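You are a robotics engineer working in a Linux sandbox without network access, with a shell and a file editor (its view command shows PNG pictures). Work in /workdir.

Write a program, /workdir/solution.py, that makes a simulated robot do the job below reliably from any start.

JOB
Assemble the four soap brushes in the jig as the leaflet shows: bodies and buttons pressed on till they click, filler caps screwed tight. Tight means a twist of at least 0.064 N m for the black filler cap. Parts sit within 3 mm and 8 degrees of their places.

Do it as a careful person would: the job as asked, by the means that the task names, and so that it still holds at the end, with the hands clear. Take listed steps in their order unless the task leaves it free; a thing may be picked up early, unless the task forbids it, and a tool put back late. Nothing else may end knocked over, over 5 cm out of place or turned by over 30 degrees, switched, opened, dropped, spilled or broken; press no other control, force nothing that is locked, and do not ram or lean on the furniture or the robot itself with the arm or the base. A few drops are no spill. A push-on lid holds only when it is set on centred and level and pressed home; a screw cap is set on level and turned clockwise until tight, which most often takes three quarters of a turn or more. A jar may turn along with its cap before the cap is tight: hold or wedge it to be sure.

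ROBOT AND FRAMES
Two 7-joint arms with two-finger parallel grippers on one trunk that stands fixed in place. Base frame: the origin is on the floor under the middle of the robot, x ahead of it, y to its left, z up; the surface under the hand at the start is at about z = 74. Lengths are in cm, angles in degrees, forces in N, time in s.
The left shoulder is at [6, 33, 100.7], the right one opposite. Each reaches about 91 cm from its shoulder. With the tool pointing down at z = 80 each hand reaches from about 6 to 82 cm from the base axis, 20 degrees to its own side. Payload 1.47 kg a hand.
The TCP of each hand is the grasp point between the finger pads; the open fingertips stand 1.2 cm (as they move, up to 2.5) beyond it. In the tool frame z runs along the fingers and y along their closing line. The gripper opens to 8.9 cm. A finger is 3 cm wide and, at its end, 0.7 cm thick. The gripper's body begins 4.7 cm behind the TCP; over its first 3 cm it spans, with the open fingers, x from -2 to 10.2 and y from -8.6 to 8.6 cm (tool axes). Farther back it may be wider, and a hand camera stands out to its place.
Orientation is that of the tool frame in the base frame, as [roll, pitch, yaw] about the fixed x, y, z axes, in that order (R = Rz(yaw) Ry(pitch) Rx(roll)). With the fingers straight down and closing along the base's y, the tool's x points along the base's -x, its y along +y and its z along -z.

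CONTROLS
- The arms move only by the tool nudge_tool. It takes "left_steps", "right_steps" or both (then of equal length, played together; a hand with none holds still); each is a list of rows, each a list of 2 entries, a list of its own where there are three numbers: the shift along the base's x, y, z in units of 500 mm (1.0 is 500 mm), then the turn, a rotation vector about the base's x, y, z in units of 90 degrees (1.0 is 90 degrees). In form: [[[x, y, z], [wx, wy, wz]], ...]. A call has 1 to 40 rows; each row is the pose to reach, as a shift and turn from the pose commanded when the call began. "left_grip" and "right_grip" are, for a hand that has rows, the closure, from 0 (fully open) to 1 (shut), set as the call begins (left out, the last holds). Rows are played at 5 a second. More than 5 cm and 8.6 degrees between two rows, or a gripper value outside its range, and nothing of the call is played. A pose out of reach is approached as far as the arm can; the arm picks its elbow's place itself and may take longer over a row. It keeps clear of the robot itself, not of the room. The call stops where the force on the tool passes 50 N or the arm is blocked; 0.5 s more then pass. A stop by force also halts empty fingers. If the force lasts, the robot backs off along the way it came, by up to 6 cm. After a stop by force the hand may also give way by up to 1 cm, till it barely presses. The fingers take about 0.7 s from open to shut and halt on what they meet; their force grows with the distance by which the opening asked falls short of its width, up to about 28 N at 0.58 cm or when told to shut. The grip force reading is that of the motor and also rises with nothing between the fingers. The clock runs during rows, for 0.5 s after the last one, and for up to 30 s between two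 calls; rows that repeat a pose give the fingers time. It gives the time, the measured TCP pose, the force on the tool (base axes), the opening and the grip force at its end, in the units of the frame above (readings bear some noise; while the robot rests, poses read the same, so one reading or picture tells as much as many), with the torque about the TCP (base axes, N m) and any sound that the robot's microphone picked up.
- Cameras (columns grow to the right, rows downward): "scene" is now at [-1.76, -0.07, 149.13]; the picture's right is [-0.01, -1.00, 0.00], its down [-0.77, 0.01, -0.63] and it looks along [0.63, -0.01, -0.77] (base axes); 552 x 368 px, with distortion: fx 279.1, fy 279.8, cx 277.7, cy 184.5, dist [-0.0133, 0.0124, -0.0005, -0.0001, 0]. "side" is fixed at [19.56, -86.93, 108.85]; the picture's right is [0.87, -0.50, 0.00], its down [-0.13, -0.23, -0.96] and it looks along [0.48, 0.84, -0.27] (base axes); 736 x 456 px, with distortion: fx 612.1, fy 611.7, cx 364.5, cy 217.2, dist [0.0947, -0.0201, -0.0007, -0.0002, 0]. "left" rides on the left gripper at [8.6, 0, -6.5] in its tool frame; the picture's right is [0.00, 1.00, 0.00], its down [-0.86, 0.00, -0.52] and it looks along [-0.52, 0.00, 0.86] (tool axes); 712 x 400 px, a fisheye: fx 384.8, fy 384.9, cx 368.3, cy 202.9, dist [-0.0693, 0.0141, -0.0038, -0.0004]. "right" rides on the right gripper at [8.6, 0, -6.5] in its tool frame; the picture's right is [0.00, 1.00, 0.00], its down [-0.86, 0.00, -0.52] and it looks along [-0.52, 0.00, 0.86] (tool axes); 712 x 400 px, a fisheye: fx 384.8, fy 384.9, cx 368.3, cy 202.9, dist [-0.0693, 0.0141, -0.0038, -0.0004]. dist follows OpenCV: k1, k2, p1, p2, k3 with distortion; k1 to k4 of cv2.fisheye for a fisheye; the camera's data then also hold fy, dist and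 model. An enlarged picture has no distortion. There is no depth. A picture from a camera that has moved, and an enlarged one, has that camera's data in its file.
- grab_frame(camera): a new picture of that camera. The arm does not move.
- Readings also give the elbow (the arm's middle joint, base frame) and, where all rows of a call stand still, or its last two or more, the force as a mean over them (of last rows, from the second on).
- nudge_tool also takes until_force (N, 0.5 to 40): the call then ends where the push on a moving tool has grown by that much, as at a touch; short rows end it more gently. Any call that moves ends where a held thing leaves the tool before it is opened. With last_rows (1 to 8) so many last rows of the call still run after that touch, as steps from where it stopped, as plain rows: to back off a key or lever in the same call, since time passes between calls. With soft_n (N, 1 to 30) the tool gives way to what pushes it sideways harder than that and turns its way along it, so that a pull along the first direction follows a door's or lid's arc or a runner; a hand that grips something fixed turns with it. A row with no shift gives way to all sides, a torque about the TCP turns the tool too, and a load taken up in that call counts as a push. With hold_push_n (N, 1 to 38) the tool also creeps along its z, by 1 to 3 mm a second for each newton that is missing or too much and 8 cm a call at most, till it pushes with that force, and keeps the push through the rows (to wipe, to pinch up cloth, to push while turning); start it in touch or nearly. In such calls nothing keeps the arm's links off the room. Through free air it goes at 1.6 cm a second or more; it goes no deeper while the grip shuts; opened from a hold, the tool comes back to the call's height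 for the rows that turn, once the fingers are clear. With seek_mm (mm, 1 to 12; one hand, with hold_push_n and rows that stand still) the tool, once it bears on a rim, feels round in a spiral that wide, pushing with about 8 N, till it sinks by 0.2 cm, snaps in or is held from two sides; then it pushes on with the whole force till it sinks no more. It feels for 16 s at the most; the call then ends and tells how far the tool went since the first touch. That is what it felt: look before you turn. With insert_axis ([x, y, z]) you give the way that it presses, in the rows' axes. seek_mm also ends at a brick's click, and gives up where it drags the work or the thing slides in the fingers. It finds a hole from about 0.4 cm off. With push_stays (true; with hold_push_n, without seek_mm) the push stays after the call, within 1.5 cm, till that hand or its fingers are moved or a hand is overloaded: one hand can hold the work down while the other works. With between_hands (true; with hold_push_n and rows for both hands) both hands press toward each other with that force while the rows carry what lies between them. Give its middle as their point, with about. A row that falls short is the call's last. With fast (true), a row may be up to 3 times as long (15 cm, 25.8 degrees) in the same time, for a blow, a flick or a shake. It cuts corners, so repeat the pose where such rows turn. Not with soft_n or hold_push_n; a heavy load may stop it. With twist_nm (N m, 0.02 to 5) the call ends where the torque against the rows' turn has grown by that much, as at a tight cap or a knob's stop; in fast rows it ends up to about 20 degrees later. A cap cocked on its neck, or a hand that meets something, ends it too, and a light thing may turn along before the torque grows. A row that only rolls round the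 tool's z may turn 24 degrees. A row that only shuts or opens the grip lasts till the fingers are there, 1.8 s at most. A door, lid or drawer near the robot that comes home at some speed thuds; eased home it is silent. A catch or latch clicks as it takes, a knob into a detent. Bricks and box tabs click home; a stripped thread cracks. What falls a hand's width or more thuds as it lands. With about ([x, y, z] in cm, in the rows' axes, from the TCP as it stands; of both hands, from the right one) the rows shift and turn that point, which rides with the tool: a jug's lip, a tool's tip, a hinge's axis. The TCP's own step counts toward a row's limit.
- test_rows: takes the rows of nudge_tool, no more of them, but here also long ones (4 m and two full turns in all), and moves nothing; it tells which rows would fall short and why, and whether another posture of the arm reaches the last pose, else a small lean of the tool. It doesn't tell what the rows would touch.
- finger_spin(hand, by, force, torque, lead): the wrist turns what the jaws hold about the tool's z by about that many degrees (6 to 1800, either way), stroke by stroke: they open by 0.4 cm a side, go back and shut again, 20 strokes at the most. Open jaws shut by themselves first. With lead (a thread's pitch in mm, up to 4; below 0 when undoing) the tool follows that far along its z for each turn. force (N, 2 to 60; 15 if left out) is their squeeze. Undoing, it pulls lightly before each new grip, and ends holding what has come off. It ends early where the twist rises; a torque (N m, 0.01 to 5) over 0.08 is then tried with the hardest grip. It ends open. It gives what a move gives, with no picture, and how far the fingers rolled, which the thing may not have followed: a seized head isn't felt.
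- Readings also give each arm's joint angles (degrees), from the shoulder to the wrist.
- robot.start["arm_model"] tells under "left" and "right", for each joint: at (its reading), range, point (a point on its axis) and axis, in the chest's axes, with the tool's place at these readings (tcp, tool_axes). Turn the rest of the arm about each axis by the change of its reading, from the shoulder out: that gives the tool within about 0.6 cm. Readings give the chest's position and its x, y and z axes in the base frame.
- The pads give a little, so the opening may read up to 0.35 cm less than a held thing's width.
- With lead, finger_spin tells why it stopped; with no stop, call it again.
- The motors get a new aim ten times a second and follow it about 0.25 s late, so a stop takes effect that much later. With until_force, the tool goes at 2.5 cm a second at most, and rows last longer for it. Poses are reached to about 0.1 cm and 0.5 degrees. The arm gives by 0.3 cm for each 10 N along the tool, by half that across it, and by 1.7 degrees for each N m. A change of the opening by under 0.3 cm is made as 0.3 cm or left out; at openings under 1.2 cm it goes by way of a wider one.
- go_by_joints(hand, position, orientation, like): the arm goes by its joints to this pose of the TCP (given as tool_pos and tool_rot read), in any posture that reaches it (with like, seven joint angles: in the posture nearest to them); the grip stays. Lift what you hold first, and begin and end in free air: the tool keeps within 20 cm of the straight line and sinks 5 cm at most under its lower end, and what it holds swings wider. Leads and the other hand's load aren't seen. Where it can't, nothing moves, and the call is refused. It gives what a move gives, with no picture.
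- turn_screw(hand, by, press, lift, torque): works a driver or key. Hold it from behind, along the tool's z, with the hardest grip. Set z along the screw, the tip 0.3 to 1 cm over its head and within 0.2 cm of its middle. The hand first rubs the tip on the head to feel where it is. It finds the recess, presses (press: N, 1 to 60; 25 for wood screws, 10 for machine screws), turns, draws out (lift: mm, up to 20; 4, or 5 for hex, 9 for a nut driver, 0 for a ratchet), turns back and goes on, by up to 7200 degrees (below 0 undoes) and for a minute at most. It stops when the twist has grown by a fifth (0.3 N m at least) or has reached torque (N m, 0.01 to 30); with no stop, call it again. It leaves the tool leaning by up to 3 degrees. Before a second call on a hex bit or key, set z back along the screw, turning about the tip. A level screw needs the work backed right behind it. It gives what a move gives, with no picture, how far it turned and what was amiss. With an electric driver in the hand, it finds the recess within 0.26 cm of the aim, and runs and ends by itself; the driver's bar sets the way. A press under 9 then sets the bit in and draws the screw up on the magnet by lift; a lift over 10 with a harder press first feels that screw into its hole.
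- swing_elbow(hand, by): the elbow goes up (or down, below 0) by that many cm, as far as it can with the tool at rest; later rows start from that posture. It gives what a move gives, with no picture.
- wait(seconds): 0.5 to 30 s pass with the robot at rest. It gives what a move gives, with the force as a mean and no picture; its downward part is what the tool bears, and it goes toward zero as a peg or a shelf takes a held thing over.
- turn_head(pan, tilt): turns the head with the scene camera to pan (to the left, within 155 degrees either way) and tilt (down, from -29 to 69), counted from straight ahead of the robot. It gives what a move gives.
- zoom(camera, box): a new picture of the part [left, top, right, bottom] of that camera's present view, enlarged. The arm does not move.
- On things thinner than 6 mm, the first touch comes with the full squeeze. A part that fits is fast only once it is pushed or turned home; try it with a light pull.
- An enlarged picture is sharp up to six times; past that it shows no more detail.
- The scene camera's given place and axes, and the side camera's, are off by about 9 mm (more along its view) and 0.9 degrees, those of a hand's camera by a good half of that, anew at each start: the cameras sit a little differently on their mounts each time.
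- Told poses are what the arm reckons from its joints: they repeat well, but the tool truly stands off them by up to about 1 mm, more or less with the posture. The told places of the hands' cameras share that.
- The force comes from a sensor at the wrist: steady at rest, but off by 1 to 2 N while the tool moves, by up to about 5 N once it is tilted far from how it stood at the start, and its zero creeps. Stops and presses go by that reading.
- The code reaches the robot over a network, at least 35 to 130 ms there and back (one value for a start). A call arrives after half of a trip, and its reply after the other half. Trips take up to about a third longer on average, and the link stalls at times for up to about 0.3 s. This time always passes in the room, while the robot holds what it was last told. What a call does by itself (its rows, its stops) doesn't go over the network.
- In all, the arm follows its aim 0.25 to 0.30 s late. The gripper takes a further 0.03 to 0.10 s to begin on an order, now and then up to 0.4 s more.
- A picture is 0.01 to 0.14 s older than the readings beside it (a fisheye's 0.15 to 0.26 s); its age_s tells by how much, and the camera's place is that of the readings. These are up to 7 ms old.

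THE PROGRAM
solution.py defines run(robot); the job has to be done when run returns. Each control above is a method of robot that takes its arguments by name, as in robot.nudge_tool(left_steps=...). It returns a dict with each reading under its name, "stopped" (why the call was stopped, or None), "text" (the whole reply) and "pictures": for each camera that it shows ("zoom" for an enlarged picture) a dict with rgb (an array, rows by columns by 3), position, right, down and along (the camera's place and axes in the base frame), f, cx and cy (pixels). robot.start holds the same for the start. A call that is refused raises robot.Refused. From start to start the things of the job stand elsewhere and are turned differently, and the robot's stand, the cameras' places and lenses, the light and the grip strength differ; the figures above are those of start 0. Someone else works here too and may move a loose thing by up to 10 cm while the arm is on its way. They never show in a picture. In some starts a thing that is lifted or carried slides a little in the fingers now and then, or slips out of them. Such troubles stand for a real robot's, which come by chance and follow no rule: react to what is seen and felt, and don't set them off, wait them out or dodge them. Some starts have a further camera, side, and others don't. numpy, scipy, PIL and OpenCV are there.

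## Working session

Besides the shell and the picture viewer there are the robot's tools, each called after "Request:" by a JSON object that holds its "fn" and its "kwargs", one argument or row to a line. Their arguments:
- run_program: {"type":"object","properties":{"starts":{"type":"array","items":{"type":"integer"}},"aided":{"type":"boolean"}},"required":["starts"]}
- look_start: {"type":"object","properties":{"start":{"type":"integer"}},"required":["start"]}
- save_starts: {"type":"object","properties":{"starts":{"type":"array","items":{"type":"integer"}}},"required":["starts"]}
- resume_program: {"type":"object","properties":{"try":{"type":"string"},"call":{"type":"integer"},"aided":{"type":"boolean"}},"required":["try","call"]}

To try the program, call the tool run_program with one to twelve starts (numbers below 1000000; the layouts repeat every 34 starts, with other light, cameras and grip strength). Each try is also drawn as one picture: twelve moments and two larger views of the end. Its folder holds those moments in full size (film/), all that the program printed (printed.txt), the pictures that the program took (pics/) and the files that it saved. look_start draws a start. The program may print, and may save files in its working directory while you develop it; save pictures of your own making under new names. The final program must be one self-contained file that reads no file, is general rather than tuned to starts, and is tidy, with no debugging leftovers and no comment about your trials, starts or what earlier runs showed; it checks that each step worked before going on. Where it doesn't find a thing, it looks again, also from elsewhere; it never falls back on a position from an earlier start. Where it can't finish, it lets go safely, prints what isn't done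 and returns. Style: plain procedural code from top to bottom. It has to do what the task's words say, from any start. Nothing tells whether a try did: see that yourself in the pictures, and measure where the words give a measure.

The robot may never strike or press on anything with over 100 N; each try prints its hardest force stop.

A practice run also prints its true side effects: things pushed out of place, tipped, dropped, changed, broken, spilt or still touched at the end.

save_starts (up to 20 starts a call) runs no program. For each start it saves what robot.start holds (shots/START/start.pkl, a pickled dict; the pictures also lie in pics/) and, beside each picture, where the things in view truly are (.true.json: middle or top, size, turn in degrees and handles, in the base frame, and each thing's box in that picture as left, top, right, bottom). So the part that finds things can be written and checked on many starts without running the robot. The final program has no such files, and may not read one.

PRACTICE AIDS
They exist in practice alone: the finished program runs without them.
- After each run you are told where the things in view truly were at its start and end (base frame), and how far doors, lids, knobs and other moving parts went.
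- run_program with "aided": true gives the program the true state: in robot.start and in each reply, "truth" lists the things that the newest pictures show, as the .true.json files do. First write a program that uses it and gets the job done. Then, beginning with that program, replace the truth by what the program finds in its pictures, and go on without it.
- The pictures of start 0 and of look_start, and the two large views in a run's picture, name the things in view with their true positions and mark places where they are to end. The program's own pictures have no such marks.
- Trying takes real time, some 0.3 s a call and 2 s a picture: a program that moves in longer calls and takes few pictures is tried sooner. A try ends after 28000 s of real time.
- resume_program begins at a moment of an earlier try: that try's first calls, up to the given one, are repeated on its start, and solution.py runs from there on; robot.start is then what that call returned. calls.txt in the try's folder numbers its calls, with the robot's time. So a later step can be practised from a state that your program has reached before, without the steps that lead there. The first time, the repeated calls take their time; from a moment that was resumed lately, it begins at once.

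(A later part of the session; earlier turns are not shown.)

```bash
cd /workdir && cat src/45_stock.py src/50_plan.py
```

```text
# ---------------------------------------------------------------- finding the loose parts

SEEN_HEIGHT = {"pad": 2.0, "body": 1.5, "plunger": 2.0, "button": 0.8, "cap": 0.75}
LOOKS = {"pad": (2.8, 18), "body": (8.8, 26), "plunger": (1.5, 17), "button": (1.5, 17), "cap": (1.5, 17)}


def new_part(kind, colour, place, yaw=0.0, score=1.0):
    """A part that is thought to stand upright with its middle over a place."""
    pose = pose_of([*place[:2], height_at(state["ground"], place)], state["bench"][:3, :3] @ turn("z", yaw))
    return {"kind": kind, "colour": colour, "pose": pose @ pose_of([-MIDDLE[kind][0], 0, 0]), "score": score,
            "measured": False, "placed": False, "failed": [], "relays": 0, "presses": 0}


def alike(part, others):
    return [other for other in others if (other["kind"], other["colour"]) == (part["kind"], part["colour"])]


def near_any(part, others):
    return any(np.linalg.norm(middle_of(part) - middle_of(other)) < 1.7 for other in alike(part, others))


def covered(view, frame, corner, cell, shape, blocks):
    """Where the blocks hide a level grid from a camera."""
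    mask, eye = np.zeros(shape, np.uint8), carried(inverse(frame), view["pose"][:3, 3])
    for block in blocks:
        rays = carried(inverse(frame), block) - eye
        flat = eye[:2] - rays[:, :2] * eye[2] / rays[:, 2:]
        cv2.fillConvexPoly(mask, cv2.convexHull(np.int32(np.rint((flat - corner) / cell))[:, ::-1].copy()), 1)
    return mask


def peaks(score, least, apart):
    """Cells where a score tops its surroundings, the best first."""
    score, found = score.copy(), []
    while score.max() > least and len(found) < 8:
        row, column = np.unravel_index(score.argmax(), score.shape)
        found.append((float(score.max()), row, column))
        cv2.circle(score, (int(column), int(row)), apart, 0, -1)
    return found


def blobs(mask, size):
    """How much of a square of this size a mask fills, not counting long lines such as the mat's edge."""
    lines = [cv2.morphologyEx(blur(mask, 1.5), cv2.MORPH_OPEN, np.ones(shape)) for shape in ((1, 55), (55, 1))]
    return cv2.blur(mask - 0.7 * np.maximum(*lines), (size, size))


def spot_parts(view, xs, ys):
    """Loose parts that a picture shows in an area of the bench, with rough poses."""
    cell, bench = 0.1, state["bench"]
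    frame = bench @ pose_of([0, 0, -0.5])
    grid = floor_grid(frame, xs, ys, 0, cell)
    image = from_above(view, grid)

    def hidden(blocks, margin):
        mask = covered(view, frame, np.array([xs[0], ys[0]]), cell, grid.shape[:2], blocks)
        return cv2.dilate(mask, np.ones((margin, margin), np.uint8)) > 0

    def sighting(kind, colour, score, row, column, yaw=0.0):
        eye, place = view["pose"][:3, 3], grid[int(row), int(column)]
        for _ in range(2):
            place = eye + (place - eye) * (height_at(state["ground"], place) + SEEN_HEIGHT[kind] - eye[2]) / (place - eye)[2]
        return new_part(kind, colour, place, yaw, score)

    done = [block for part in state["parts"] if part["placed"] for block in blocks_of(part)]
    tags = [carried(bench, box_corners((-4.3, -3.1), (y - 1.5, y + 1.5), (0,))) for y in STATION_Y]
    foot = leaflet_blocks()[0]
    free = ~hidden(done + tags + [carried(bench, block) for block in BINS + [foot + [3, 0, 0]]], 9) & (image.sum(-1) > 0)
    found, coloured = [], np.zeros(free.shape, np.uint8)
    for colour in BRUSH_COLOURS:
        mask = cv2.morphologyEx(np.uint8(colour_mask(image, colour) * free > 0.5), cv2.MORPH_OPEN, np.ones((5, 5)))
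        for contour in cv2.findContours(mask, cv2.RETR_EXTERNAL, cv2.CHAIN_APPROX_SIMPLE)[0]:
            (column, row), sides, angle = cv2.minAreaRect(contour)
            area, length = cv2.contourArea(contour) * cell ** 2, max(sides) * cell
            if area > 2.5:
                kind = "body" if length > 9 else "pad"
                yaw = 90 - angle if sides[0] > sides[1] else -angle
                found.append(sighting(kind, colour, min(area / 10, 1), row, column, yaw))
                cv2.drawContours(coloured, [contour], 0, 1, -1)
    orange = colour_mask(image, "orange") * free
    found += [sighting("button", "orange", *peak) for peak in peaks(cv2.blur(orange, (17, 17)), 0.4, 19)]

    jig = hidden([carried(bench, block) for block in [PLATE, foot] + FENCES + CRADLES], 7)
    mat = hidden([carried(bench, MAT)], 1) & free & ~jig
    plain = np.where(jig[..., None] | ~free[..., None], np.median(image[mat], axis=0) if mat.any() else 0, image)
    backdrop = cv2.medianBlur(np.uint8(np.clip(plain, 0, 255)), 71).astype(np.float32)
    free &= ~jig & ~hidden([block for part in found for block in blocks_of(part)], 7) & (coloured == 0)
    dark = ramp(image[..., 0] / (backdrop[..., 0] + 1), 0.8, 0.62) * free
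    dark *= ramp(image[..., 0] / (image[..., 2] + 6), 1.45, 1.2)
    dark *= 1 - 0.4 * hidden([carried(bench, block) for block in HOLDERS], 1)
    found += [sighting("cap", "black", *peak) for peak in peaks(blobs(dark, 19), 0.4, 19)]
    bright = ramp(image.min(-1) / (cv2.dilate(backdrop.min(-1), np.ones((41, 41))) + 1), 1.05, 1.45) * free
    found += [sighting("plunger", "white", *peak) for peak in peaks(blobs(bright, 9), 0.2, 22)]
    return found


def settled(part, pose):
    """A measured pose, made exactly level and set on the ground if it nearly is. A round part's y is level."""
    kind, lean = part["kind"], angle_between(pose[:3, 2], UP)
    if kind in ROUND:
        pose = pose_of(pose[:3, 3], turn("z", heading(pose[:3, 2])) @ turn("y", lean))
    excess = lean - 90 * round(lean / 90)
    if abs(excess) > {"body": 1.5, "pad": 4}.get(kind, 7):
        return pose
    middle, rotation = carried(pose, MIDDLE[kind]), turn(unit(np.cross(UP, pose[:3, 2])), -excess) @ pose[:3, :3]
    pose = pose_of(middle - rotation @ MIDDLE[kind], rotation)
    gap = carried(pose, np.vstack(BLOCKS[kind]))[:, 2].min() - height_at(state["ground"], middle)
    return shifted(pose, -gap * UP) if abs(gap) < 0.4 else pose


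def locate(part, slack=1.7):
    """Measures a part within slack of its rough place, from two or three sides. Returns whether it is there."""
    (radius, distance), place = LOOKS[part["kind"]], middle_of(part)
    distance += slack - 1.7
    part["measured"], hand, views = False, looking_hand(place, distance), []
    for _ in range(3):
        view = look(hand, place, radius + slack, distance, views)
        views += [view] if view else []
        if view and len(views) > 1:
            pose, share = fit_loose(views, part, slack)
            log("locate", part["kind"], part["colour"], hand, place, slack, "->", desc(pose), "share", share, versus(part, pose))
            if share <= 0.6 or DUMP_ALL: dump(part["kind"], views=views, part=part, slack=slack)  # DEV
            if share > 0.6:
                part.update(pose=settled(part, pose), measured=True)
                return slack < 2 or locate(part)
    return False


def examine(sightings):
    """Takes new sightings into the list of parts, looks closely at what is unsure and strikes off what isn't there."""
    for sighting in sorted(sightings, key=lambda part: -part["score"]):
        if not near_any(sighting, state["parts"]):
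            state["parts"].append(sighting)
    unsure = [part for part in state["parts"] if not part["measured"]]
    for part in sorted(unsure, key=lambda part: (-min(part["score"], 0.7), -middle_of(part)[1])):
        known = [other for other in alike(part, state["parts"]) if other["measured"]]
        if len(known) >= (4 if part["kind"] in ROUND else 1) or not locate(part):
            state["parts"] = [other for other in state["parts"] if other is not part]
            state["leads"].append(middle_of(part))


def survey():
    """Brings the list of loose parts up to date with the head's pictures."""
    park()
    sightings, state["leads"] = [], []
    for xs, ys in (((-32, 36), (-56, 4)), ((-32, 28), (-4, 46))):
        view = take("scene", carried(state["bench"], box_corners(xs, ys, (FLOOR_Z, 1))))
        sightings += spot_parts(view, xs, ys)
        dump("survey", views=[view], xs=xs, ys=ys)  # DEV
    log("survey", [(kind, sum(part["kind"] == kind for part in sightings)) for kind in KINDS])
    for part in state["parts"]:
        if not part["placed"] and not near_any(part, sightings):
            part.update(measured=False, score=2.0)
    examine(sightings)


def loose(kind, colour):
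    return [part for part in state["parts"]
            if (part["kind"], part["colour"]) == (kind, colour) and part["measured"] and not part["placed"]]


def search(kind, colour):
    """Looks for a missing part: with the head, where it was lost, at unexplained things, in the jig, everywhere."""
    survey()
    places = [middle_of(lost) for lost in alike({"kind": kind, "colour": colour}, state["lost"])[::-1]]
    places += state["leads"][:6] + [carried(state["bench"], [x, y, 0]) for y in (-10, 0, 10) for x in (0, 11)]
    for index, place in enumerate(places):
        guess = new_part(kind, colour, place)
        fresh = all(np.linalg.norm(place[:2] - other[:2]) > 2.5 for other in places[:index])
        if fresh and not loose(kind, colour) and locate(guess, 6):
            state["parts"].append(guess)
    for y in (-28, -46, -10, 8, 26, 40):
        for x in (10, -8, -26):
            place = carried(state["bench"], [x, y, MAT_Z])
            view = None if loose(kind, colour) else look(looking_hand(place, 32), place, 15, 32)
            if view:
                examine(spot_parts(view, (x - 11, x + 11), (y - 11, y + 11)))


# ---------------------------------------------------------------- choosing how to hold a part
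# A hold is a pose of the tool in a part's frame. A grip names the point that is held, the hand's
# spin and roll about the part, the width there, and how much worse than the best grip it is.

GRIPS = {
    "pad": [((0, 0, 1.85), 0, 0, 3.0, 0.0), ((0, 0, 1.85), 90, 0, 4.6, 0.5), ((0, 0.8, 1.85), 90, 0, 4.6, 3.0),
            ((0, -0.8, 1.85), 90, 0, 4.6, 3.0), ((0, 0, 0.9), 0, 0, 2.9, 3.5), ((0, 0, 0.9), 90, 0, 4.5, 4.0)],
    "body": [((x, 0, z), spin, roll, width, cost) for spin in (0, 180) for z, roll in ((1.2, 0), (0.8, 180))
             for x, width, cost in ((0, 3.4, 0.0), (4.8, 2.7, 1.5), (10.6, 3.0, 2.5))]
    + [((x, -roll / 250, 1), spin, roll, 2.0, cost) for spin in (0, 180) for roll in (90, -90)
       for x, cost in ((4.8, 0.0), (0.5, 1.0), (8, 1.0))],
    "plunger": [((0, 0, 1.8), 0, 0, 1.2, 0.0), ((0, 0, 1.2), 0, 0, 1.2, 0.7), ((0, 0, 2.1), 0, 0, 1.2, 1.5),
                ((0, 0, 1.2), 0, 90, 2.4, 2.0)],
    "button": [((0, 0, 0.65), 0, 0, 2.2, 0.0), ((0, 0, 0.4), 0, 0, 2.2, 2.0), ((0, 0, 0.9), 0, 0, 2.2, 2.0),
               ((0, -0.3, 0.65), 0, 90, 1.3, 2.0)],
    "cap": [((0, 0, 0.7), 0, 0, 2.17, 0.0), ((0, 0, 0.4), 0, 0, 2.17, 2.0), ((0, 0, 1.0), 0, 0, 2.17, 2.0),
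            ((0, -0.3, 0.7), 0, 90, 1.4, 2.0)],
}
SPINS = {kind: np.array([pose_of(rotation=turn("z", spin)) for spin in range(0, 360, step)])
         for kind, step in zip(KINDS, (180, 360, 15, 15, 15))}
SEATS = {"pad": (0, 0, 0), "body": (0, 0, 2.2), "plunger": (0, 0, 2.6), "button": (0, 0, 4.15), "cap": (NECK_X, 0, 4.2)}
FINGER_GAP = 0.9
STROKE = 96


def seat_of(hand, kind, station):
    """Where a part belongs, in one hand's reckoning."""
    return state["jig"][hand] @ pose_of(np.add(SEATS[kind], [0, STATION_Y[station], 0]))


def holds_of(kind):
    """All holds on a kind of part, with the points and widths that they grip and how insecure they are."""
    holds = []
    for point, spin, roll, width, cost in GRIPS[kind]:
        tilts = range(-20, 56, 5) if kind == "body" or roll else range(-180, 180, 5)
        for rotation in (turn("x", roll) @ tool_rotation(spin, tilt) for tilt in tilts):
            for across in (0, -0.6, 0.6, -0.9, 0.9, -1.2, 1.2):
                for depth in (0.15, 0.3, 0.42, 0.6):
                    insecurity = cost + 0.35 * abs(across) + 2.5 * ramp(min(depth, 1.5 - abs(across)), 0.65, 0.1) ** 2
                    hold = pose_of(point - rotation @ [across, 0, fingertip(width) - depth], rotation)
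                    holds.append((hold, point, width, insecurity))
    return [np.array(column, float) for column in zip(*holds)]


def pose_costs(hand, poses, widths, maps, own_map, gap=FINGER_GAP):
    """How awkward and cramped poses are; one row for each hold. The hand must also clear the part itself."""
    costs = strain(hand, poses)
    for width in set(widths):
        for index in np.array_split(np.argwhere(np.isfinite(costs) & (widths == width)[:, None]), 8):
            index = tuple(index.T)
            fingers = carried(poses[index], finger_points(width, width + gap))
            room = [np.min(fingers[..., 2] - height_at(heights, fingers), axis=-1) for heights in maps]
            blocked = (room[0] < 0.14) | (clearance(poses[index], hand_points(width + gap), own_map) < 0.3)
            costs[index] += np.where(blocked, np.inf, 1.5 * (room[1] < 0.1) + 0.5 * (room[2] < 0.1))
    return costs


def pick_options(hand, part, holds, widths):
    """For each hold, the best pose to take a part with, its cost and the opening to come with.

    Poses like failed ones cost more. A pad that is hard to get at may be taken askew: the fingers turn it.
    """
    maps, own_map, poses, costs, gaps = obstacles(part), obstacles()[1], [], [], []
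    for skew in (0, 14, -14, 28, -28) if part["kind"] == "pad" else (0,):
        gap = FINGER_GAP + abs(skew) * 0.075
        poses.append(part["pose"] @ pose_of(rotation=turn("z", skew)) @ SPINS[part["kind"]] @ holds[:, None])
        askew = np.where(widths < 4, 1 + abs(skew) / 10, np.inf)[:, None] if skew else 0
        costs.append(pose_costs(hand, poses[-1], widths, maps, own_map, gap) + askew)
        gaps += [gap] * len(SPINS[part["kind"]])
    poses, costs = np.concatenate(poses, axis=1), np.concatenate(costs, axis=1)
    for failed_hand, failed in part["failed"]:
        costs += 3 * (failed_hand == hand) * ramp(np.sum(poses[..., :3, :3] * failed[:3, :3], axis=(-1, -2)), 2.5, 3)
    best = costs.argmin(1)
    return poses[np.arange(len(holds)), best], costs.min(1), widths + np.array(gaps)[best]


def seat_options(hand, part, seat, holds, widths):
    """For each hold, the best spin of a part on its seat and its cost. A cap needs room for a stroke."""
    kind, maps = part["kind"], obstacles(part)
    poses = shifted(seat, UP * (0.6 if kind == "plunger" else 0)) @ SPINS[kind] @ holds[:, None]
    costs = pose_costs(hand, poses, widths, maps, maps[1])
    if kind == "cap":
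        costs = np.mean([np.roll(costs, step, 1) for step in range(STROKE // 15 + 1)], axis=0)
    return SPINS[kind][costs.argmin(1)], costs.min(1)


def lean_cost(kind, poses):
    """The cost of letting a part go at a lean: it should fall upright, else on its side, else on its head."""
    lean, safe = angle_between(poses[:, :3, 2], UP), {"pad": 22, "body": 47, "plunger": 11}.get(kind, 31)
    pitch = np.abs(90 - angle_between(poses[:, :3, 0], UP)) * (kind == "body")
    costs = [np.where(np.abs(lean - rest) <= limit, cost + 4 * np.abs(lean - rest) / limit, np.inf)
             for rest, limit, cost in ((0, safe, 0), (90, 17, 18), (180, 6, 50))]
    return np.min(costs, axis=0) + np.where(pitch > 6, np.inf, pitch / 1.5)


def resting_options(kind, holds, widths):
    """For each hold, the tool's best rotation for setting the part down, how far it then drops, and the cost.

    A body that is held on its side is rolled till it will fall upright.
    """
    leans = [(tilt, 0) for tilt in range(-35, 56, 5)] + [(0, roll) for roll in (46, -46) if kind == "body"]
    rotations, drops, costs = np.array([turn("x", roll) @ tool_rotation(0, tilt) for tilt, roll in leans]), [], []
    sizes, size_index = np.unique(widths, return_inverse=True)
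    for (tilt, _), rotation in zip(leans, rotations):
        poses = pose_of(rotation=rotation) @ inverse(holds)
        lowest = carried(poses, np.vstack(BLOCKS[kind]))[..., 2].min(1)
        tips = np.array([np.min(finger_points(size, size + FINGER_GAP) @ rotation[2]) for size in sizes])
        drops.append(np.maximum(lowest + 0.15 - tips[size_index], 0))
        costs.append(np.where(drops[-1] > 0.45, np.inf, 8 * drops[-1] + (tilt / (25 if tilt < 0 else 40)) ** 2)
                     + lean_cost(kind, poses))
    best = np.argmin(costs, axis=0)
    return rotations[best], np.array(drops)[best, np.arange(len(holds))], np.min(costs, axis=0)


def resting_place(hand, part, hold, width, seat_costs):
    """A free place on the table that suits this hand and the one that takes the part on. Gives pose and cost."""
    kind, bench = part["kind"], state["bench"]
    (rotation,), (drop,), (cost,) = resting_options(kind, hold[None], np.array([width]))
    corners = np.vstack(BLOCKS[kind] + [MIDDLE[kind]])
    spots = floor_grid(bench, (-25, -11), (-24, 25), FLOOR_Z + drop, 4).reshape(-1, 1, 3)
    poses = np.array([pose_of(rotation=turn("z", yaw) @ rotation) for yaw in range(0, 360, 15)]) @ inverse(hold)
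    placed = carried(poses, corners)
    poses = np.tile(poses, (len(spots), 1, 1, 1))
    poses[..., :3, 3] += spots - np.column_stack([placed[:, -1, :2], placed[..., 2].min(1)])
    maps = obstacles(part)
    costs = cost + pose_costs(hand, poses @ hold, np.full(len(spots), width), maps, maps[2])
    crowded = cv2.dilate(maps[2], np.ones((31, 31)))
    costs += np.where(height_at(crowded, carried(poses, corners)).max(-1) > spots[..., 2] + 0.1, np.inf, 0)
    if kind == "body":
        costs += (wrap(heading(poses[..., :3, 0]) - heading(bench[:3, 0])) / 80) ** 2
    elif angle_between(poses[0, 0, :3, 2], UP) > 45:
        costs += (wrap(heading(poses[..., :3, 2]) - heading(SHOULDER[hand] - spots)) / 90) ** 2
    upright = np.array([pose_of(spot + 3 * UP, tool_rotation(0)) for spot in spots[:, 0]])
    costs += np.min([seat_costs[other] + strain(other, upright) for other in HANDS], axis=0)[:, None]
    return poses[np.unravel_index(costs.argmin(), costs.shape)] @ hold, costs.min()


def can_hand_over(kind, holds, points):
    """Whether holds have a body upside down by one end, such that the other hand can take it from its top."""
    return (kind == "body") & (holds[..., 2, 2] > 0.9) & (holds[..., 2, 0] > 0.3) & (np.abs(points[..., 0] - 5.3) > 5)


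def plan_for(parts, station):
    """The best way to go on with one of these parts: straight to its seat, or first to a resting place.

    A part that lies close to the seat would be in the way of the others, so it is the only choice.
    """
    kind, plans, relays, seat_costs = parts[0]["kind"], [], [], {}
    place = seat_of(HANDS[0], kind, station)[:3, 3]
    parts = sorted(parts, key=lambda part: np.linalg.norm(middle_of(part) - place))
    parts = parts[:1] if np.linalg.norm((middle_of(parts[0]) - place)[:2]) < 4 else parts
    holds, points, widths, insecurity = holds_of(kind)
    resting = np.where(can_hand_over(kind, holds, points), 10, resting_options(kind, holds, widths)[2])
    for hand in HANDS:
        seating = seat_options(hand, parts[0], seat_of(hand, kind, station), holds, widths)[1]
        seat_costs[hand] = np.min(seating + insecurity)
        for part in parts:
            poses, costs, openings = pick_options(hand, part, holds, widths)
            costs += insecurity + 0.4 * (hand != state["busy"])
            for found, onward in ((plans, seating), (relays, resting)):
                best = np.argmin(costs + onward)
                if np.isfinite(costs[best] + onward[best]):
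                    found.append({"cost": costs[best] + (seating[best] if found is plans else 2 + 3 * part["relays"]),
                                  "direct": found is plans, "hand": hand, "part": part, "pick": poses[best],
                                  "hold": holds[best], "point": points[best], "width": widths[best],
                                  "opening": openings[best], "seat costs": seat_costs})
    if all(plan["cost"] > 7 for plan in plans) and not on_thread(parts[0], station):
        for plan in relays:
            if not can_hand_over(kind, plan["hold"], plan["point"]):
                plan["cost"] += resting_place(plan["hand"], plan["part"], plan["hold"], plan["width"], seat_costs)[1]
        plans += [plan for plan in relays if np.isfinite(plan["cost"])]
    return min(plans, key=lambda plan: plan["cost"], default=None)
```

```bash
cd /workdir && cat src/60_hands.py src/65_seat.py
```

```text
# ---------------------------------------------------------------- taking and carrying a part

HOVER = 3.2


def level_axes(pose):
    """Level axes whose x points to the side of the tool's camera."""
    return turn("z", lean_and_yaw(pose)[1])


def lifted(pose, height):
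    """A pose raised without the fingers moving along their closing line."""
    return shifted(pose, height * unit(UP - pose[:3, 1] * pose[2, 1]))


def picture_of(hand, *things):
    """An enlarged picture of the given pairs of a model and its pose."""
    points = np.vstack([carried(pose, model["edges"][::5, :3]) for model, pose in things])
    return take(hand, np.vstack([around(point, 1.0) for point in points]))


def tare(hand):
    """Takes the present force and torque as those of a tool that touches nothing."""
    state["zero"] = np.array([reading(hand, "contact_force"), reading(hand, "ft_torque")]) @ tool_pose(hand)[:3, :3]


def load_on(hand):
    """The force and the torque on the tool since it was tared."""
    return np.array([reading(hand, "contact_force"), reading(hand, "ft_torque")]) - state["zero"] @ tool_pose(hand)[:3, :3].T


def holding(plan):
    return abs(reading(plan["hand"], "width") - plan["width"]) < 0.4


def find_again(part, slack=None):
    """Looks for a part that is not where it was thought to be: first close by, then with the head."""
    part.update(measured=False, placed=False, score=2.0)
    if not (slack and locate(part, slack)):
        state["lost"].append(dict(part))
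        survey()


def lose(plan):
    """Goes after a part that has left the fingers."""
    hand, part = plan["hand"], plan["part"]
    log("LOST", part["kind"], tool_pose(hand)[:3, 3], state["reply"]["stopped"], reading(hand, "width"))
    place = carried(tool_pose(hand) @ part["grasp"], MIDDLE[part["kind"]])
    part.update(new_part(part["kind"], part["colour"], place))
    let_go(hand, plan["opening"])
    find_again(part)


def grip(plan):
    """Shuts the fingers on a part, after checking from just above that it is still there. Returns if it is held."""
    hand, part = plan["hand"], plan["part"]
    if travel(hand, lifted(plan["pick"], HOVER), width=plan["opening"] + 1, settle=2):
        log("NO WAY to pick", state["reply"]["stopped"], tool_pose(hand)[:3, 3], reading(hand, "joint angles"))
        part["failed"].append((hand, plan["pick"]))
        return False
    model = model_of(part["kind"], part["colour"])
    view = picture_of(hand, (model, part["pose"]))
    pose, share = fit_near(view, model, part["pose"], (0.5, 0.5, 0), (0.15, 0.3, 0.02, 0.3, 0.3, 2),
                           level_axes(plan["pick"]))
    log("hover", part["kind"], hand, desc(pose), "moved", pose[:3, 3] - part["pose"][:3, 3], "share", share, versus(part, pose))
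    if share < 0.6 or DUMP_ALL: dump("hover", views=[view], part=part, things=[(model, part["pose"])], fits=[pose])  # DEV
    if share < 0.5:
        before = middle_of(part)
        find_again(part)
        if np.linalg.norm(middle_of(part) - before) < 0.3:
            part["failed"].append((hand, plan["pick"]))
        return False
    goal = pose @ inverse(part["pose"]) @ plan["pick"]
    part["failed"].append((hand, goal))
    move(hand, lifted(goal, HOVER - 0.5), width=plan["opening"], settle=1)
    tare(hand)
    blocked = play(hand, between(hand, state["aim"][hand], goal, step=0.5) + [goal], until_force=6)
    log("down", bool(blocked), tool_pose(hand)[:3, 3] - goal[:3, 3], load_on(hand)[0])
    if not blocked or tool_pose(hand)[2, 3] < goal[2, 3] + 0.1:
        grasp = inverse(tool_pose(hand)) @ goal @ inverse(plan["hold"])
        part["grasp"] = shifted(grasp, [0, -carried(grasp, plan["point"])[1], 0])
        set_width(hand, 0)
        log("shut", reading(hand, "width"), reading(hand, "finger_force"), load_on(hand)[0])
        if holding(plan):
            return True
    log("GRIP FAILED")
    let_go(hand, plan["opening"])
    find_again(part, 1.7)
    return False


def carry(plan, goal):
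    """Takes the held part to a pose of the tool. Returns whether it got there."""
    for _ in range(2):
        stopped = holding(plan) and travel(plan["hand"], goal, load=plan["part"], settle=2)
        if stopped: log("CARRY stopped", stopped[:60], tool_pose(plan["hand"])[:3, 3] - goal[:3, 3], reading(plan["hand"], "joint angles"))  # DEV
        if stopped != "fell short":
            break
    return not stopped and holding(plan)


def push(hand, force, lowest):
    """Goes down till it pushes with a force, hears a click or is at the lowest height.

    A light push gives way sideways; a firm one keeps its line, although the arm bends under it.
    """
    line, steady, state["clicked"] = tool_pose(hand)[:2, 3], 0, False
    for _ in range(40):
        felt, place = load_on(hand)[0], tool_pose(hand)[:3, 3]
        side = 0.012 * felt[:2] * ramp(np.linalg.norm(felt[:2]), 0.5, 1.0) + 0.7 * (force > 10) * (line - place[:2])
        steady = steady + 1 if felt[2] > force - 1.5 else 0
        log("     push", place, felt, "room", place[2] - lowest, state["clicked"])
        if state["clicked"] or place[2] < lowest + 0.03 or steady > (0 if force > 10 or side @ side < 2e-4 else 3):
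            break
        down = min(np.clip((force - felt[2]) / 22, 0, 0.25), place[2] - lowest + 0.05)
        if play(hand, [shifted(state["aim"][hand], [*side, -down])], loaded=True):
            break


def unload(hand):
    """Commands the pose that the arm is bent to, so that it stops pushing."""
    play(hand, [pose_of(tool_pose(hand)[:3, 3], state["aim"][hand][:3, :3])], loaded=True)


def let_go(hand, opening):
    """Takes the load off, opens the fingers and lifts them clear."""
    unload(hand)
    set_width(hand, opening)
    move(hand, lifted(state["aim"][hand], HOVER), step=1.5, settle=2)


def withdraw(hand, opening):
    """Opens a hand, draws it back along its fingers and parks it."""
    set_width(hand, opening)
    move(hand, state["aim"][hand] @ pose_of([0, 0, -8]), step=2)
    state["busy"] = hand
    park()


def hand_over(plan):
    """Stands a body that is held upside down on end in the air, and lets the other hand take it from its top."""
    hand, part = plan["hand"], plan["part"]
    other, side = ("right", -1) if hand == "left" else ("left", 1)
    upper = np.sign(plan["hold"][0, 0])
    axes = np.column_stack([upper * UP, np.cross([0, side, 0], upper * UP), [0, side, 0]])
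    middle = np.array([carried(state["bench"], [-15, 0, 0])[0], 0, TABLE_Z + 13])
    if not carry(plan, pose_of(middle - axes @ MIDDLE["body"], axes) @ inverse(part["grasp"])):
        return
    point, width = ((0, 0, 1.2), 3.4) if plan["point"][0] > 5 else ((10.6, 0, 1.2), 3.0)
    rotation = tool_rotation(90 - 90 * upper, -20)
    hold = pose_of(point - rotation[:, 2] * (fingertip(width) - 0.5), rotation)
    goal = tool_pose(hand) @ part["grasp"] @ hold
    swing_to(other, READY[other])
    blocked = move(other, goal @ pose_of([0, 0, -12]), goal @ pose_of([0, 0, -4]), width=width + 2.5, settle=2)
    log("taker", blocked, tool_pose(other)[:3, 3] - goal[:3, 3], reading(other, "joint angles"), reading(hand, "joint angles"))
    if not blocked and holding(plan):
        blocked = play(other, between(other, state["aim"][other], goal, step=0.6) + [goal], until_force=6)
        set_width(other, width + 2.5 if blocked else 0)
    taken_over = dict(plan, hand=other, hold=hold, point=np.array(point), width=width, opening=width + 2.5)
    log("hand over", blocked, reading(other, "width"), reading(other, "contact_force"), reading(hand, "contact_force"))
    if holding(taken_over):
        part["grasp"], hand, other = inverse(hold), other, hand
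        plan.update(taken_over)
    withdraw(other, 6.0)
    state["busy"] = hand


def set_down(plan):
    """Puts the held part on a free place of the table and measures how it has come to lie."""
    hand, part = plan["hand"], plan["part"]
    goal, cost = resting_place(hand, part, inverse(part["grasp"]), plan["width"], plan["seat costs"])
    log("SET DOWN", desc(goal @ part["grasp"]), cost)
    if not (np.isfinite(cost) and carry(plan, shifted(goal, 0.6 * UP))):
        goal = plan["pick"]
        carry(plan, shifted(goal, 0.6 * UP))
    if not holding(plan):
        return lose(plan)
    tare(hand)
    push(hand, 3, goal[2, 3] - 0.4)
    part.update(pose=tool_pose(hand) @ part["grasp"], relays=part["relays"] + 1, failed=[])
    let_go(hand, plan["width"] + (FINGER_GAP if abs(goal[2, 1]) > 0.3 else 2.5))
    find_again(part, 3)


# ---------------------------------------------------------------- putting a part on its seat
# Heights above the seat: a part clears the jig at ENTRY, and below CAUGHT it cannot be resting on a rim.

ENTRY = {"pad": 1.35, "body": 1.4, "plunger": 1.9, "button": 1.2, "cap": 1.1}
CAUGHT = {"pad": 0.3, "body": 0.25, "plunger": 1.42, "button": 0.45, "cap": 0.72}
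PECKS = [(0, 0), (0.16, 0), (-0.16, 0), (0, 0.14), (0, -0.14), (0.32, 0), (-0.32, 0)]
PITCH, THREAD = 0.3, 720
TIGHT = 0.13


def support_of(kind, station):
    """The kind and the model of what a part is set on."""
    colour = state["colours"][station]
    if kind == "body":
        return "pad", model_of("pad", colour)
    if kind == "button":
        return "plunger", model_of("plunger", "white", above=1.7)
    return "body", model_of("body", colour, xs=(-9, 4) if kind == "plunger" else (7.5, 99), above=1.5)


def sight_seat(plan, station):
    """Looks at the held part and its seat together. Corrects the grasp and returns the seat, or None."""
    hand, part, kind = plan["hand"], plan["part"], plan["part"]["kind"]
    seat = seat_of(hand, kind, station)
    spin = seat_options(hand, part, seat, plan["hold"][None], np.array([plan["width"]]))[0][0]
    goal = seat @ spin @ inverse(part["grasp"])
    axes = level_axes(goal)
    side = np.sign((SHOULDER[hand] - goal[:3, 3]) @ axes[:, 1])
    if not carry(plan, shifted(goal, axes @ ([-2, 5.5 * side, 4.2] if kind == "body" else [-4, 0, 3.0]))):
        return None
    tool = tool_pose(hand)
    things = [(model_of(kind, part["colour"]), tool @ part["grasp"])]
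    if kind != "pad":
        below, support = support_of(kind, station)
        things.append((support, seat_of(hand, below, station)))
    view = picture_of(hand, *things)

    pose, share = fit_near(view, *things[0], (0.3, 0, 0.7), (0.07, 0.03, 0.2, 0.5, 5, 0.7), axes, range(-16, 17, 8))
    if share < 0.55:
        wider = fit_near(view, *things[0], (0.8, 0, 0.9), (0.5, 0.03, 0.5, 0.5, 20, 0.7), axes, range(-40, 41, 8))
        log("in hand, wider", share, desc(wider[0]), wider[1])
        pose, share = wider if wider[1] > share + 0.15 else (pose, share)
    log("in hand", desc(pose), "moved", (pose[:3, 3] - things[0][1][:3, 3]) @ axes, "share", share, versus(part, pose))
    fits = [pose]  # DEV
    if share > 0.35:
        part["grasp"] = inverse(tool) @ pose
    if kind != "pad":
        pose, share = fit_near(view, *things[1], (0.6, 0.6, 0), (0.3, 0.3, 0.01, 0.1, 0.1, 1), axes)
        log("support", desc(pose), "moved", pose[:3, 3] - things[1][1][:3, 3], "share", share, versus({"kind": below}, pose))
        fits.append(pose)  # DEV
        if share > 0.4:
            seat = pose_of(carried(pose @ inverse(things[1][1]), seat[:3, 3]), seat[:3, :3])
    dump("seat", views=[view], part=part, things=things, fits=fits, axes=axes)  # DEV
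    return seat @ spin


def descend(hand, goal):
    """Goes down to a pose unless it touches something on the way. Returns why it stopped, if it did."""
    return play(hand, between(hand, state["aim"][hand], goal, step=0.5) + [goal] * 2, until_force=8)


def set_on(plan, station):
    """Lowers the held part till its seat has caught it, trying places close by. Returns the seat, or None."""
    hand, part, kind = plan["hand"], plan["part"], plan["part"]["kind"]
    for pecks in (PECKS[:1], PECKS[:5], PECKS):
        seat = sight_seat(plan, station)
        if seat is None:
            return None
        goal = seat @ inverse(part["grasp"])
        for peck in pecks:
            above = shifted(goal, level_axes(goal) @ [*peck, ENTRY[kind]])
            over = shifted(above, UP * max(0, tool_pose(hand)[2, 3] - above[2, 3]))
            if move(hand, over, step=2) or descend(hand, above) or not holding(plan):
                break
            tare(hand)
            log("  above", truth_of(part))
            for force in (4.5, 10) if kind == "plunger" else (4.5,):
                push(hand, force, goal[2, 3] + (0.9 if kind == "plunger" else -0.3))
                height = tool_pose(hand)[2, 3] - goal[2, 3]
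                log("peck", kind, peck, "height", height, "gave way", (tool_pose(hand)[:3, 3] - above[:3, 3])[:2], force)
                if height < CAUGHT[kind]:
                    return shifted(seat, [*(tool_pose(hand) @ part["grasp"] - seat)[:2, 3], 0])
            move(hand, above)
    return None


def on_seat(part, station):
    """Whether a part's pose has it caught by its seat in a station."""
    kind = part["kind"]
    offset = inverse(seat_of(HANDS[0], kind, station)) @ part["pose"]
    askew = {"pad": abs(wrap(2 * heading(offset[:3, 0]))) / 2, "body": abs(heading(offset[:3, 0]))}.get(kind, 0)
    return (np.linalg.norm(offset[:2, 3]) < 0.55 and -0.5 < offset[2, 3] < CAUGHT[kind] + 0.15
            and angle_between(offset[:3, 2], UP) < 8 and askew < 6)


def on_thread(part, station):
    """Whether a part is a cap that has taken its thread, so that lifting it would lift the brush."""
    return part["kind"] == "cap" and on_seat(part, station) and state["turned"][station] > 0


def check_seat(hand, part, station):
    """Measures a part that has just been let go on its seat, and goes after it if it is not there."""
    kind, expected = part["kind"], part["pose"]
    model = model_of(kind, part["colour"], above=1.7 if kind == "plunger" else -1)
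    for first in (True, False):
        radius, distance = LOOKS[kind]
        view = picture_of(hand, (model, expected)) if first else look(hand, middle_of(part), radius + 1, distance)
        if view:
            part["pose"], share = fit_near(view, model, expected, (0.3, 0.3, 0.7), (0.1, 0.2, 0.5, 3, 3, 3),
                                           level_axes(tool_pose(hand)))
            log("seated?", desc(part["pose"]), "off", part["pose"][:3, 3] - expected[:3, 3], "share", share, versus(part, part["pose"]))
            dump("seated", views=[view], part=part, things=[(model, expected)], fits=[part["pose"]])  # DEV
            if share > 0.5 and on_seat(part, station):
                return
    log("NOT SEATED")
    find_again(part, 3)


def press_home(part, station):
    """Presses a part that is on its seat with the shut fingertips. Returns whether it is then fast."""
    kind = part["kind"]
    top = [0.8, 0, 2.0] if kind == "body" else [0, 0, np.vstack(BLOCKS[kind])[:, 2].max()]
    options = []
    for hand in HANDS:
        seat = seat_of(hand, kind, station)
        point = np.array([*carried(part["pose"], top)[:2], carried(seat, top)[2]])
        for tilt in (0, 10):
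            rotations = [tool_rotation(yaw, tilt) for yaw in range(0, 360, 15)]
            poses = np.array([pose_of(point - rotation[:, 2] * fingertip(0), rotation) for rotation in rotations])
            costs = strain(hand, poses) + tilt + 2 * (hand != state["busy"])
            options.append((costs.min(), hand, poses[costs.argmin()], max(0, part["pose"][2, 3] - seat[2, 3])))
    _, hand, goal, proud = min(options, key=lambda option: option[0])
    part["presses"] += 1
    if travel(hand, shifted(goal, UP * (proud + 1.5)), width=0.25):
        return False
    move(hand, shifted(goal, UP * (proud + 0.4)), settle=1)
    tare(hand)
    for force in (22, 32, 42):
        push(hand, force, goal[2, 3] - 0.5)
        height = tool_pose(hand)[2, 3] - goal[2, 3]
        fast = abs(height) < 0.25 and load_on(hand)[0, 2] > 15 if kind == "plunger" else state["clicked"]
        log("pressed", hand, force, load_on(hand)[0], "height", height, fast, truth_of(part))
        if fast and (kind != "plunger" or height < 0.05):
            break
    unload(hand)
    move(hand, shifted(goal, UP * HOVER), width=3.5, step=1.5, settle=2)
    if not fast:
        check_seat(hand, part, station)
    return fast


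def turned_about(pose, centre, angle):
    return pose_of(centre, turn("z", angle)) @ pose_of(-centre) @ pose


def twist_on(plan):
    """The torque with which the held cap resists being turned clockwise, in N m."""
    force, torque = load_on(plan["hand"])
    lever = tool_pose(plan["hand"])[:3, :3] @ plan["part"]["grasp"][:3, 3] / 100
    return (torque - np.cross(lever, force))[2]


def swing_round(plan, angle, shift, **options):
    """Turns the hand clockwise about the cap's axis while shifting it. Returns how far it turned."""
    hand, start = plan["hand"], state["aim"][plan["hand"]]
    centre, before = carried(start, plan["part"]["grasp"][:3, 3]), lean_and_yaw(tool_pose(hand))[1]
    play(hand, [shifted(turned_about(start, centre, -angle * share), shift * share)
                for share in np.linspace(0, 1, int(abs(angle) / 6.5) + 2)[1:]], **options)
    return wrap(before - lean_and_yaw(tool_pose(hand))[1])


def turn_cap(plan, station, angle, **options):
    """Turns the held cap clockwise with a light push, following its thread. Returns how far it turned."""
    felt = load_on(plan["hand"])[0]
    shift = np.array([*(0.01 * felt[:2]), np.clip((felt[2] - 3) / 40, -0.2, 0.1) - PITCH * angle / 360])
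    angle = swing_round(plan, angle, shift, loaded=True, **options)
    state["turned"][station] += angle
    log("     turn", state["turned"][station], carried(tool_pose(plan["hand"]), plan["part"]["grasp"][:3, 3]) - seat_of(plan["hand"], "cap", station)[:3, 3], load_on(plan["hand"])[0], "twist %.3f" % twist_on(plan))
    return angle


def sunk(station):
    """How far a station's cap has gone down its thread."""
    return PITCH * np.clip(state["turned"][station], 0, THREAD) / 360


def regrip(plan, angle, centre):
    """Opens the fingers, turns them clockwise round the cap and shuts them on it where it should now be."""
    hand = plan["hand"]
    unload(hand)
    set_width(hand, plan["width"] + FINGER_GAP)
    swing_round(plan, angle, centre - carried(state["aim"][hand], plan["part"]["grasp"][:3, 3]))
    tare(hand)
    set_width(hand, 0)


def screw_on(plan, station):
    """Screws the held cap on, stroke by stroke. Returns whether it is tight; if it isn't, it is undone."""
    top = carried(tool_pose(plan["hand"]), plan["part"]["grasp"][:3, 3]) + sunk(station) * UP
    swing, careful = 0.0, 0
    for _ in range(70):
        if not holding(plan) or twist_on(plan) >= TIGHT or state["turned"][station] > 1.5 * THREAD:
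            break
        if swing > STROKE - 4:
            regrip(plan, -swing, top - sunk(station) * UP)
            swing = 0.0
        elif careful:
            swing, careful = swing + turn_cap(plan, station, 4), careful - 1
        else:
            swing += turn_cap(plan, station, min(STROKE / 2, STROKE - swing), twist_nm=0.06)
            careful = 8 if state["reply"]["stopped"] else 0
    log("screwed", state["turned"][station], "twist %.3f" % twist_on(plan), holding(plan), truth_of(plan["part"]))
    if holding(plan) and twist_on(plan) >= TIGHT and state["turned"][station] > 0.85 * THREAD:
        return True
    state["turned"][station] = max(state["turned"][station], THREAD + 60)
    for _ in range(40):
        if not holding(plan) or state["turned"][station] <= 0:
            break
        if swing < 4:
            regrip(plan, STROKE - swing, top - min(sunk(station), 0.3) * UP)
            swing = STROKE
        else:
            swing += turn_cap(plan, station, -min(STROKE / 2, swing))
    return False
```

```bash
cd /workdir && cat src/70_run.py src/dev_log.py dev/drops.py dev/log.sh dev/x16.py dev/x17.py
```

```text
# ---------------------------------------------------------------- the job

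def bring(plan, station):
    """Takes a part to its seat, or to a resting place on the way. Returns whether it is then fast on its seat."""
    hand, part, kind = plan["hand"], plan["part"], plan["part"]["kind"]
    started = on_thread(part, station)
    if started:
        spin = seat_options(hand, part, part["pose"], plan["hold"][None], np.array([plan["width"]]))[0][0]
        plan["pick"] = part["pose"] @ spin @ plan["hold"]
    if not grip(plan):
        return False
    if started:
        seat = pose_of([*part["pose"][:2, 3], seat_of(hand, kind, station)[2, 3]])
    else:
        move(hand, lifted(state["aim"][hand], 1.5), step=1)
        if can_hand_over(kind, plan["hold"], plan["point"]):
            hand_over(plan)
        seat = set_on(plan, station) if plan["direct"] else None
        state["turned"][station] = 0.0
    if seat is None:
        (set_down if holding(plan) else lose)(plan)
        return False
    home, fast = (seat @ inverse(part["grasp"]))[2, 3], False
    if kind == "cap":
        fast = screw_on(plan, station)
    elif kind != "pad" and plan["point"][0] == 0:
        push(hand, 20, home + (0.6 if kind == "plunger" else -0.3))
        fast = state["clicked"]
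    part.update(pose=shifted(seat, UP * max(0, tool_pose(hand)[2, 3] - home)), presses=0)
    let_go(hand, plan["width"] + FINGER_GAP)
    check_seat(hand, part, station)
    return fast


def fit_part(kind, station):
    """Brings one part to its place in a station and makes it fast. Returns whether that worked."""
    colour, dead_ends = ROUND.get(kind, state["colours"][station]), 0
    for _ in range(16):
        if not loose(kind, colour):
            search(kind, colour)
        parts = loose(kind, colour)
        seated = [part for part in parts if on_seat(part, station)]
        pressing = seated and kind != "cap" and (seated[0]["presses"] < 2 or kind == "plunger")
        plan = plan_for(parts, station) if parts and not pressing else None
        if pressing:
            part, fast = seated[0], kind == "pad" or press_home(seated[0], station)
        elif plan:
            log("PLAN", kind, station, plan["hand"], "cost", plan["cost"], plan["direct"], middle_of(plan["part"]), "tool", angle_between(plan["pick"][:3, 2], -UP), "point", plan["point"], "in tool", carried(inverse(plan["hold"]), plan["point"]))
            part, fast = plan["part"], bring(plan, station)
        else:
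            log("NO PLAN", kind, station, len(parts))
            dead_ends, fast = dead_ends + 1, False
            if dead_ends > 1:
                break
            for part in parts:
                part.update(measured=False, score=2.0)
        if fast:
            part.update(placed=True, measured=True, pose=seat_of(HANDS[0], kind, station))
            state["parts"] = [other for other in state["parts"] if other is not part] + [part]
            return True
    return False


def run(robot):
    if not prepare(robot):
        print("Nothing is done: the jig and its labels were not found.")
        return
    stations = list(range(4))
    for kind in KINDS:
        survey()
        for station in list(stations):
            if not fit_part(kind, station):
                print(f"Not done: the {state['colours'][station]} brush, from its {kind} on.")
                stations.remove(station)
    park()


import pickle, time, traceback, os
np.set_printoptions(precision=2, suppress=True, linewidth=200)
T0 = time.time()
def log(*a):
    with open('log.txt', 'a') as f:
        f.write('%6.1f #%d ' % (state['reply'].get('clock', 0), Spy.calls) + ' '.join(('%.2f' % x) if isinstance(x, (float, np.floating)) else str(x) for x in a) + '\n')
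def packed(view):
    v = {k: x for k, x in view.items() if not k.startswith('features')}; w = state['white'][v['camera']]
    v['image'] = cv2.imencode('.png', np.uint8(np.clip(np.rint(v['image'] / w), 0, 255)))[1]; v['white'] = w
    return v
def dump(name, **kw):
    state['n'] = state.get('n', 0) + 1
    kw['views'] = [packed(v) for v in kw.get('views', [])]
    kw['state'] = {k: state[k] for k in ('bench', 'jig', 'parts', 'mount_error', 'white', 'aim', 'colours') if k in state}
    kw['truth'] = Spy.truth
    pickle.dump(kw, open('d%03d_%s.pkl' % (state['n'], name), 'wb'))
    log('      dump d%03d_%s' % (state['n'], name))
def desc(pose):
    return '%s tilt %.1f dir %.0f yaw %.1f' % (pose[:3, 3], angle_between(pose[:3, 2], UP), heading(pose[:3, 2]), heading(pose[:3, 0]))
TRUE_MID = {'pad': [0, 0, 1.3], 'body': [5.35, 0, 1.4], 'plunger': [0, 0, 1.2], 'button': [0, 0, 0.65], 'cap': [0, 0, 0.7]}
def nearest_truth(kind, point):
    T = [t for t in Spy.truth or [] if t['name'].split()[-1] == kind]
    return min(T, key=lambda t: np.linalg.norm(np.array(t['centre']) - point), default=None)
def versus(part, pose):
    c = carried(pose, TRUE_MID[part['kind']]); t = nearest_truth(part['kind'], c)
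    return '' if t is None else '| err %s true tilt %s yaw %s' % (c - t['centre'], t['tilt'], wrap(t['yaw'] + 90))
def truth_of(part):
    c = carried(part['pose'] if part.get('placed', True) or 'grasp' not in part else tool_pose(state['busy']) @ part['grasp'], TRUE_MID[part['kind']]); t = nearest_truth(part['kind'], c)
    return '' if t is None else '| %s %s tilt %s yaw %s' % (part['kind'], t['centre'], t['tilt'], wrap(t['yaw'] + 90))
class Spy:
    calls = 0; truth = None; pics = 0
    def __init__(self, robot): self.robot = robot; self.start = robot.start; self.Refused = robot.Refused; Spy.truth = robot.start.get('truth')
    def __getattr__(self, name):
        def f(**kw):
            r = getattr(self.robot, name)(**kw); Spy.calls += 1; Spy.pics += name in ('zoom', 'grab_frame')
            Spy.truth = r.get('truth', Spy.truth)
            if r.get('stopped'): log('      STOP', name, r['stopped'][:150])
            if 'heard' in r['text']: log('      HEARD', r['text'][r['text'].index('heard'):][:80].replace('\n', ' '))
            return r
        return f
def checkpoint(name):
    s = {k: v for k, v in state.items() if k not in ('robot', 'ground', 'lowest ground')}
    s['lens'] = {c: dict(v, image=np.zeros(v['image'].shape[:2] + (0,))) for c, v in s['lens'].items()}
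    s['reply'] = {k: v for k, v in s['reply'].items() if k != 'pictures'}
    pickle.dump((s, Spy.calls), open('c_%s.pkl' % name, 'wb')); log('CHECKPOINT', name, 'call', Spy.calls, 'real %.0f' % (time.time() - T0), 'pics', Spy.pics)
_fit_part = fit_part
def fit_part(kind, station):
    checkpoint('%s%d' % (kind, station))
    r = _fit_part(kind, station); log('RESULT', kind, station, r)
    if STOP_AT == '%s%d' % (kind, station): raise SystemExit
    return r
_run = run
def run(robot):
    robot = Spy(robot)
    try:
        if RESUME:
            s, Spy.calls = pickle.load(open(RESUME, 'rb')); state.update(s); state['robot'] = robot; state.setdefault('leads', []); state.setdefault('leaflet end', -29.0)
            state['ground'] = height_map([carried(state['bench'], block) for block in (MAT, PLATE)])
            state['lowest ground'] = cv2.erode(state['ground'], np.ones((9, 9)))
            name = RESUME.split('c_')[-1][:-4]
            if 'experiment' in globals(): return experiment()
            for kind in KINDS[KINDS.index(name[:-1]):]:
                if kind != name[:-1]: survey()
                for station in range(int(name[-1]) if kind == name[:-1] else 0, 4):
                    if not fit_part(kind, station): print('failed', kind, station); return
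            park()
        else:
            _run(robot)
    except SystemExit:
        pass
    except Exception:
        log(traceback.format_exc()); print(traceback.format_exc()[-600:])
    log('END real %.0f' % (time.time() - T0), 'pics', Spy.pics)

DROPS = {('pad', 2), ('body', 1), ('plunger', 1), ('plunger', 3), ('button', 0), ('button', 2), ('cap', 0), ('cap', 2)}
_carry, _fit2 = carry, fit_part
def fit_part(kind, station):
    state['station'] = station
    return _fit2(kind, station)
def carry(plan, goal):
    hand, part = plan['hand'], plan['part']; key = (part['kind'], state['station'])
    if key in DROPS and plan['direct'] and key not in state.setdefault('dropped', set()):
        state['dropped'].add(key)
        rng = np.random.default_rng(int(abs(tool_pose(hand)[0, 3]) * 1000))
        way = between(hand, state['aim'][hand], goal, step=0.5)
        local = [carried(inverse(state['bench']) @ p @ part['grasp'], MIDDLE[part['kind']]) for p in way]
        over = [i for i, q in enumerate(local) if -5 < q[0] < 16 and abs(q[1]) < 14] or [len(way) - 1]
        i = over[rng.integers(len(over))]
        p = shifted(way[i], UP * (max(goal[2, 3], way[i][2, 3]) + 0.6 - way[i][2, 3]))
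        if _carry(plan, p):
            log('DROP', part['kind'], local[i][:2], 'height', carried(inverse(state['bench']) @ p @ part['grasp'], [0, 0, 0])[2])
            set_width(hand, plan['width'] + 1.5); set_width(hand, plan['width'] + 1.5); set_width(hand, 0)
        return False
    return _carry(plan, goal)
_fa = find_again
def find_again(part, slack=None):
    _fa(part, slack)
    log('FOUND?', part['kind'], [(carried(inverse(state['bench']), middle_of(p)), round(float(angle_between(p['pose'][:3, 2], UP)))) for p in loose(part['kind'], part['colour'])])
#!/bin/bash
# usage: log.sh RUN [from-pattern] ; env V=1 shows pushes
f=$(ls -d /workdir/runs/$1* | head -1)/log.txt
P='dump d|   mount|   push|   turn'; [ -n "$V" ] && P='dump d|   mount'
if [ -n "$2" ]; then sed -n "/$2/,\$p" $f; else cat $f; fi | grep -Ev "$P" | cut -c1-${W:-200}
exec(open('/workdir/dev/pv.py').read())
for a in sys.argv[2:]:
    s,c=a.split(':'); run='%s_start%s'%(sys.argv[1],s); views,part,slack,l=locate_case(run,int(c))
    cache='/tmp/fit_%s_%s.pkl'%(run,c)
    if not os.path.exists(cache): pickle.dump(fit_loose(views,part,float(os.environ.get('SLACK',slack))),open(cache,'wb'))
    pose,share=pickle.load(open(cache,'rb'))
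    part.update(pose=settled(part,pose),measured=True); state['parts'].append(part); kind=part['kind']
    station=state['colours'].index(part['colour']) if kind not in ROUND else 2
    print(a,kind,desc(inverse(state['bench'])@part['pose']),'%.2f'%share)
    for step in range(4):
        t=time.time(); plan=plan_for([part],station)
        if not plan: print('   NO PLAN %.0fs'%(time.time()-t)); break
        ho=can_hand_over(kind,plan['hold'],plan['point'])
        print('   %.0fs'%(time.time()-t),plan['hand'],'cost %.1f'%plan['cost'],'direct' if plan['direct'] else 'HANDOVER' if ho else 'relay','lean %.0f'%angle_between(plan['pick'][:3,2],-UP),'yaw %.0f'%lean_and_yaw(plan['pick'])[1],plan['point'],plan['width'],end=' ')
        if plan['direct'] or ho: print(); break
        goal,cost=resting_place(plan['hand'],part,plan['hold'],plan['width'],plan['seat costs'])
        pose=goal@inverse(plan['hold']); print('-> tool',goal[:3,3],'lean %.0f dir %.0f yaw %.0f'%(angle_between(goal[:3,2],-UP),heading(goal[:3,2]),lean_and_yaw(goal)[1]),'part',desc(pose))
        lean=angle_between(pose[:3,2],UP); ex=lean-(0 if lean<50 else 90 if lean<130 else 180)
        m=carried(pose,MIDDLE[kind]); R=turn(unit(np.cross(UP,pose[:3,2])),-ex)@pose[:3,:3]; pose=pose_of(m-R@MIDDLE[kind],R)
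        pose=shifted(pose,UP*(state['bench'][2,3]+FLOOR_Z-carried(pose,np.vstack(BLOCKS[kind]))[:,2].min()))
        part.update(pose=settled(part,pose),relays=part['relays']+1)
exec(open('/workdir/dev/pv.py').read())
a=sys.argv[2]; s,c=a.split(':'); run='%s_start%s'%(sys.argv[1],s); views,part,slack,l=locate_case(run,int(c))
pose,share=pickle.load(open('/tmp/fit_%s_%s.pkl'%(run,c),'rb'))
part.update(pose=settled(part,pose),measured=True); state['parts'].append(part); kind=part['kind']
holds,points,widths,ins=holds_of(kind); maps=obstacles(part); own=obstacles()[1]
for hand in HANDS:
    P=part['pose']@SPINS[kind]@holds[:,None]; st=strain(hand,P); I=np.argwhere(np.isfinite(st)); R=[]
    for w in set(widths):
        J=I[widths[I[:,0]]==w]; Q=P[tuple(J.T)]
        if len(J): R+=list(zip(clearance(Q,finger_points(w,w+FINGER_GAP),maps[0]),clearance(Q,hand_points(w+FINGER_GAP),own),J[:,0],angle_between(Q[:,:3,2],-UP),heading(Q[:,:3,1])))
    R.sort(key=lambda r:-min(r[0]-0.14,r[1]-0.3)); print(hand,len(R))
    rest=resting_options(kind,holds,widths)[2]
    for r in R[:8]: print('  fingers %.2f hand %.2f'%r[:2],points[r[2]],widths[r[2]],'ins %.1f lean %.0f closing %.0f rest %.1f'%(ins[r[2]],r[3],r[4],rest[r[2]]))
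```

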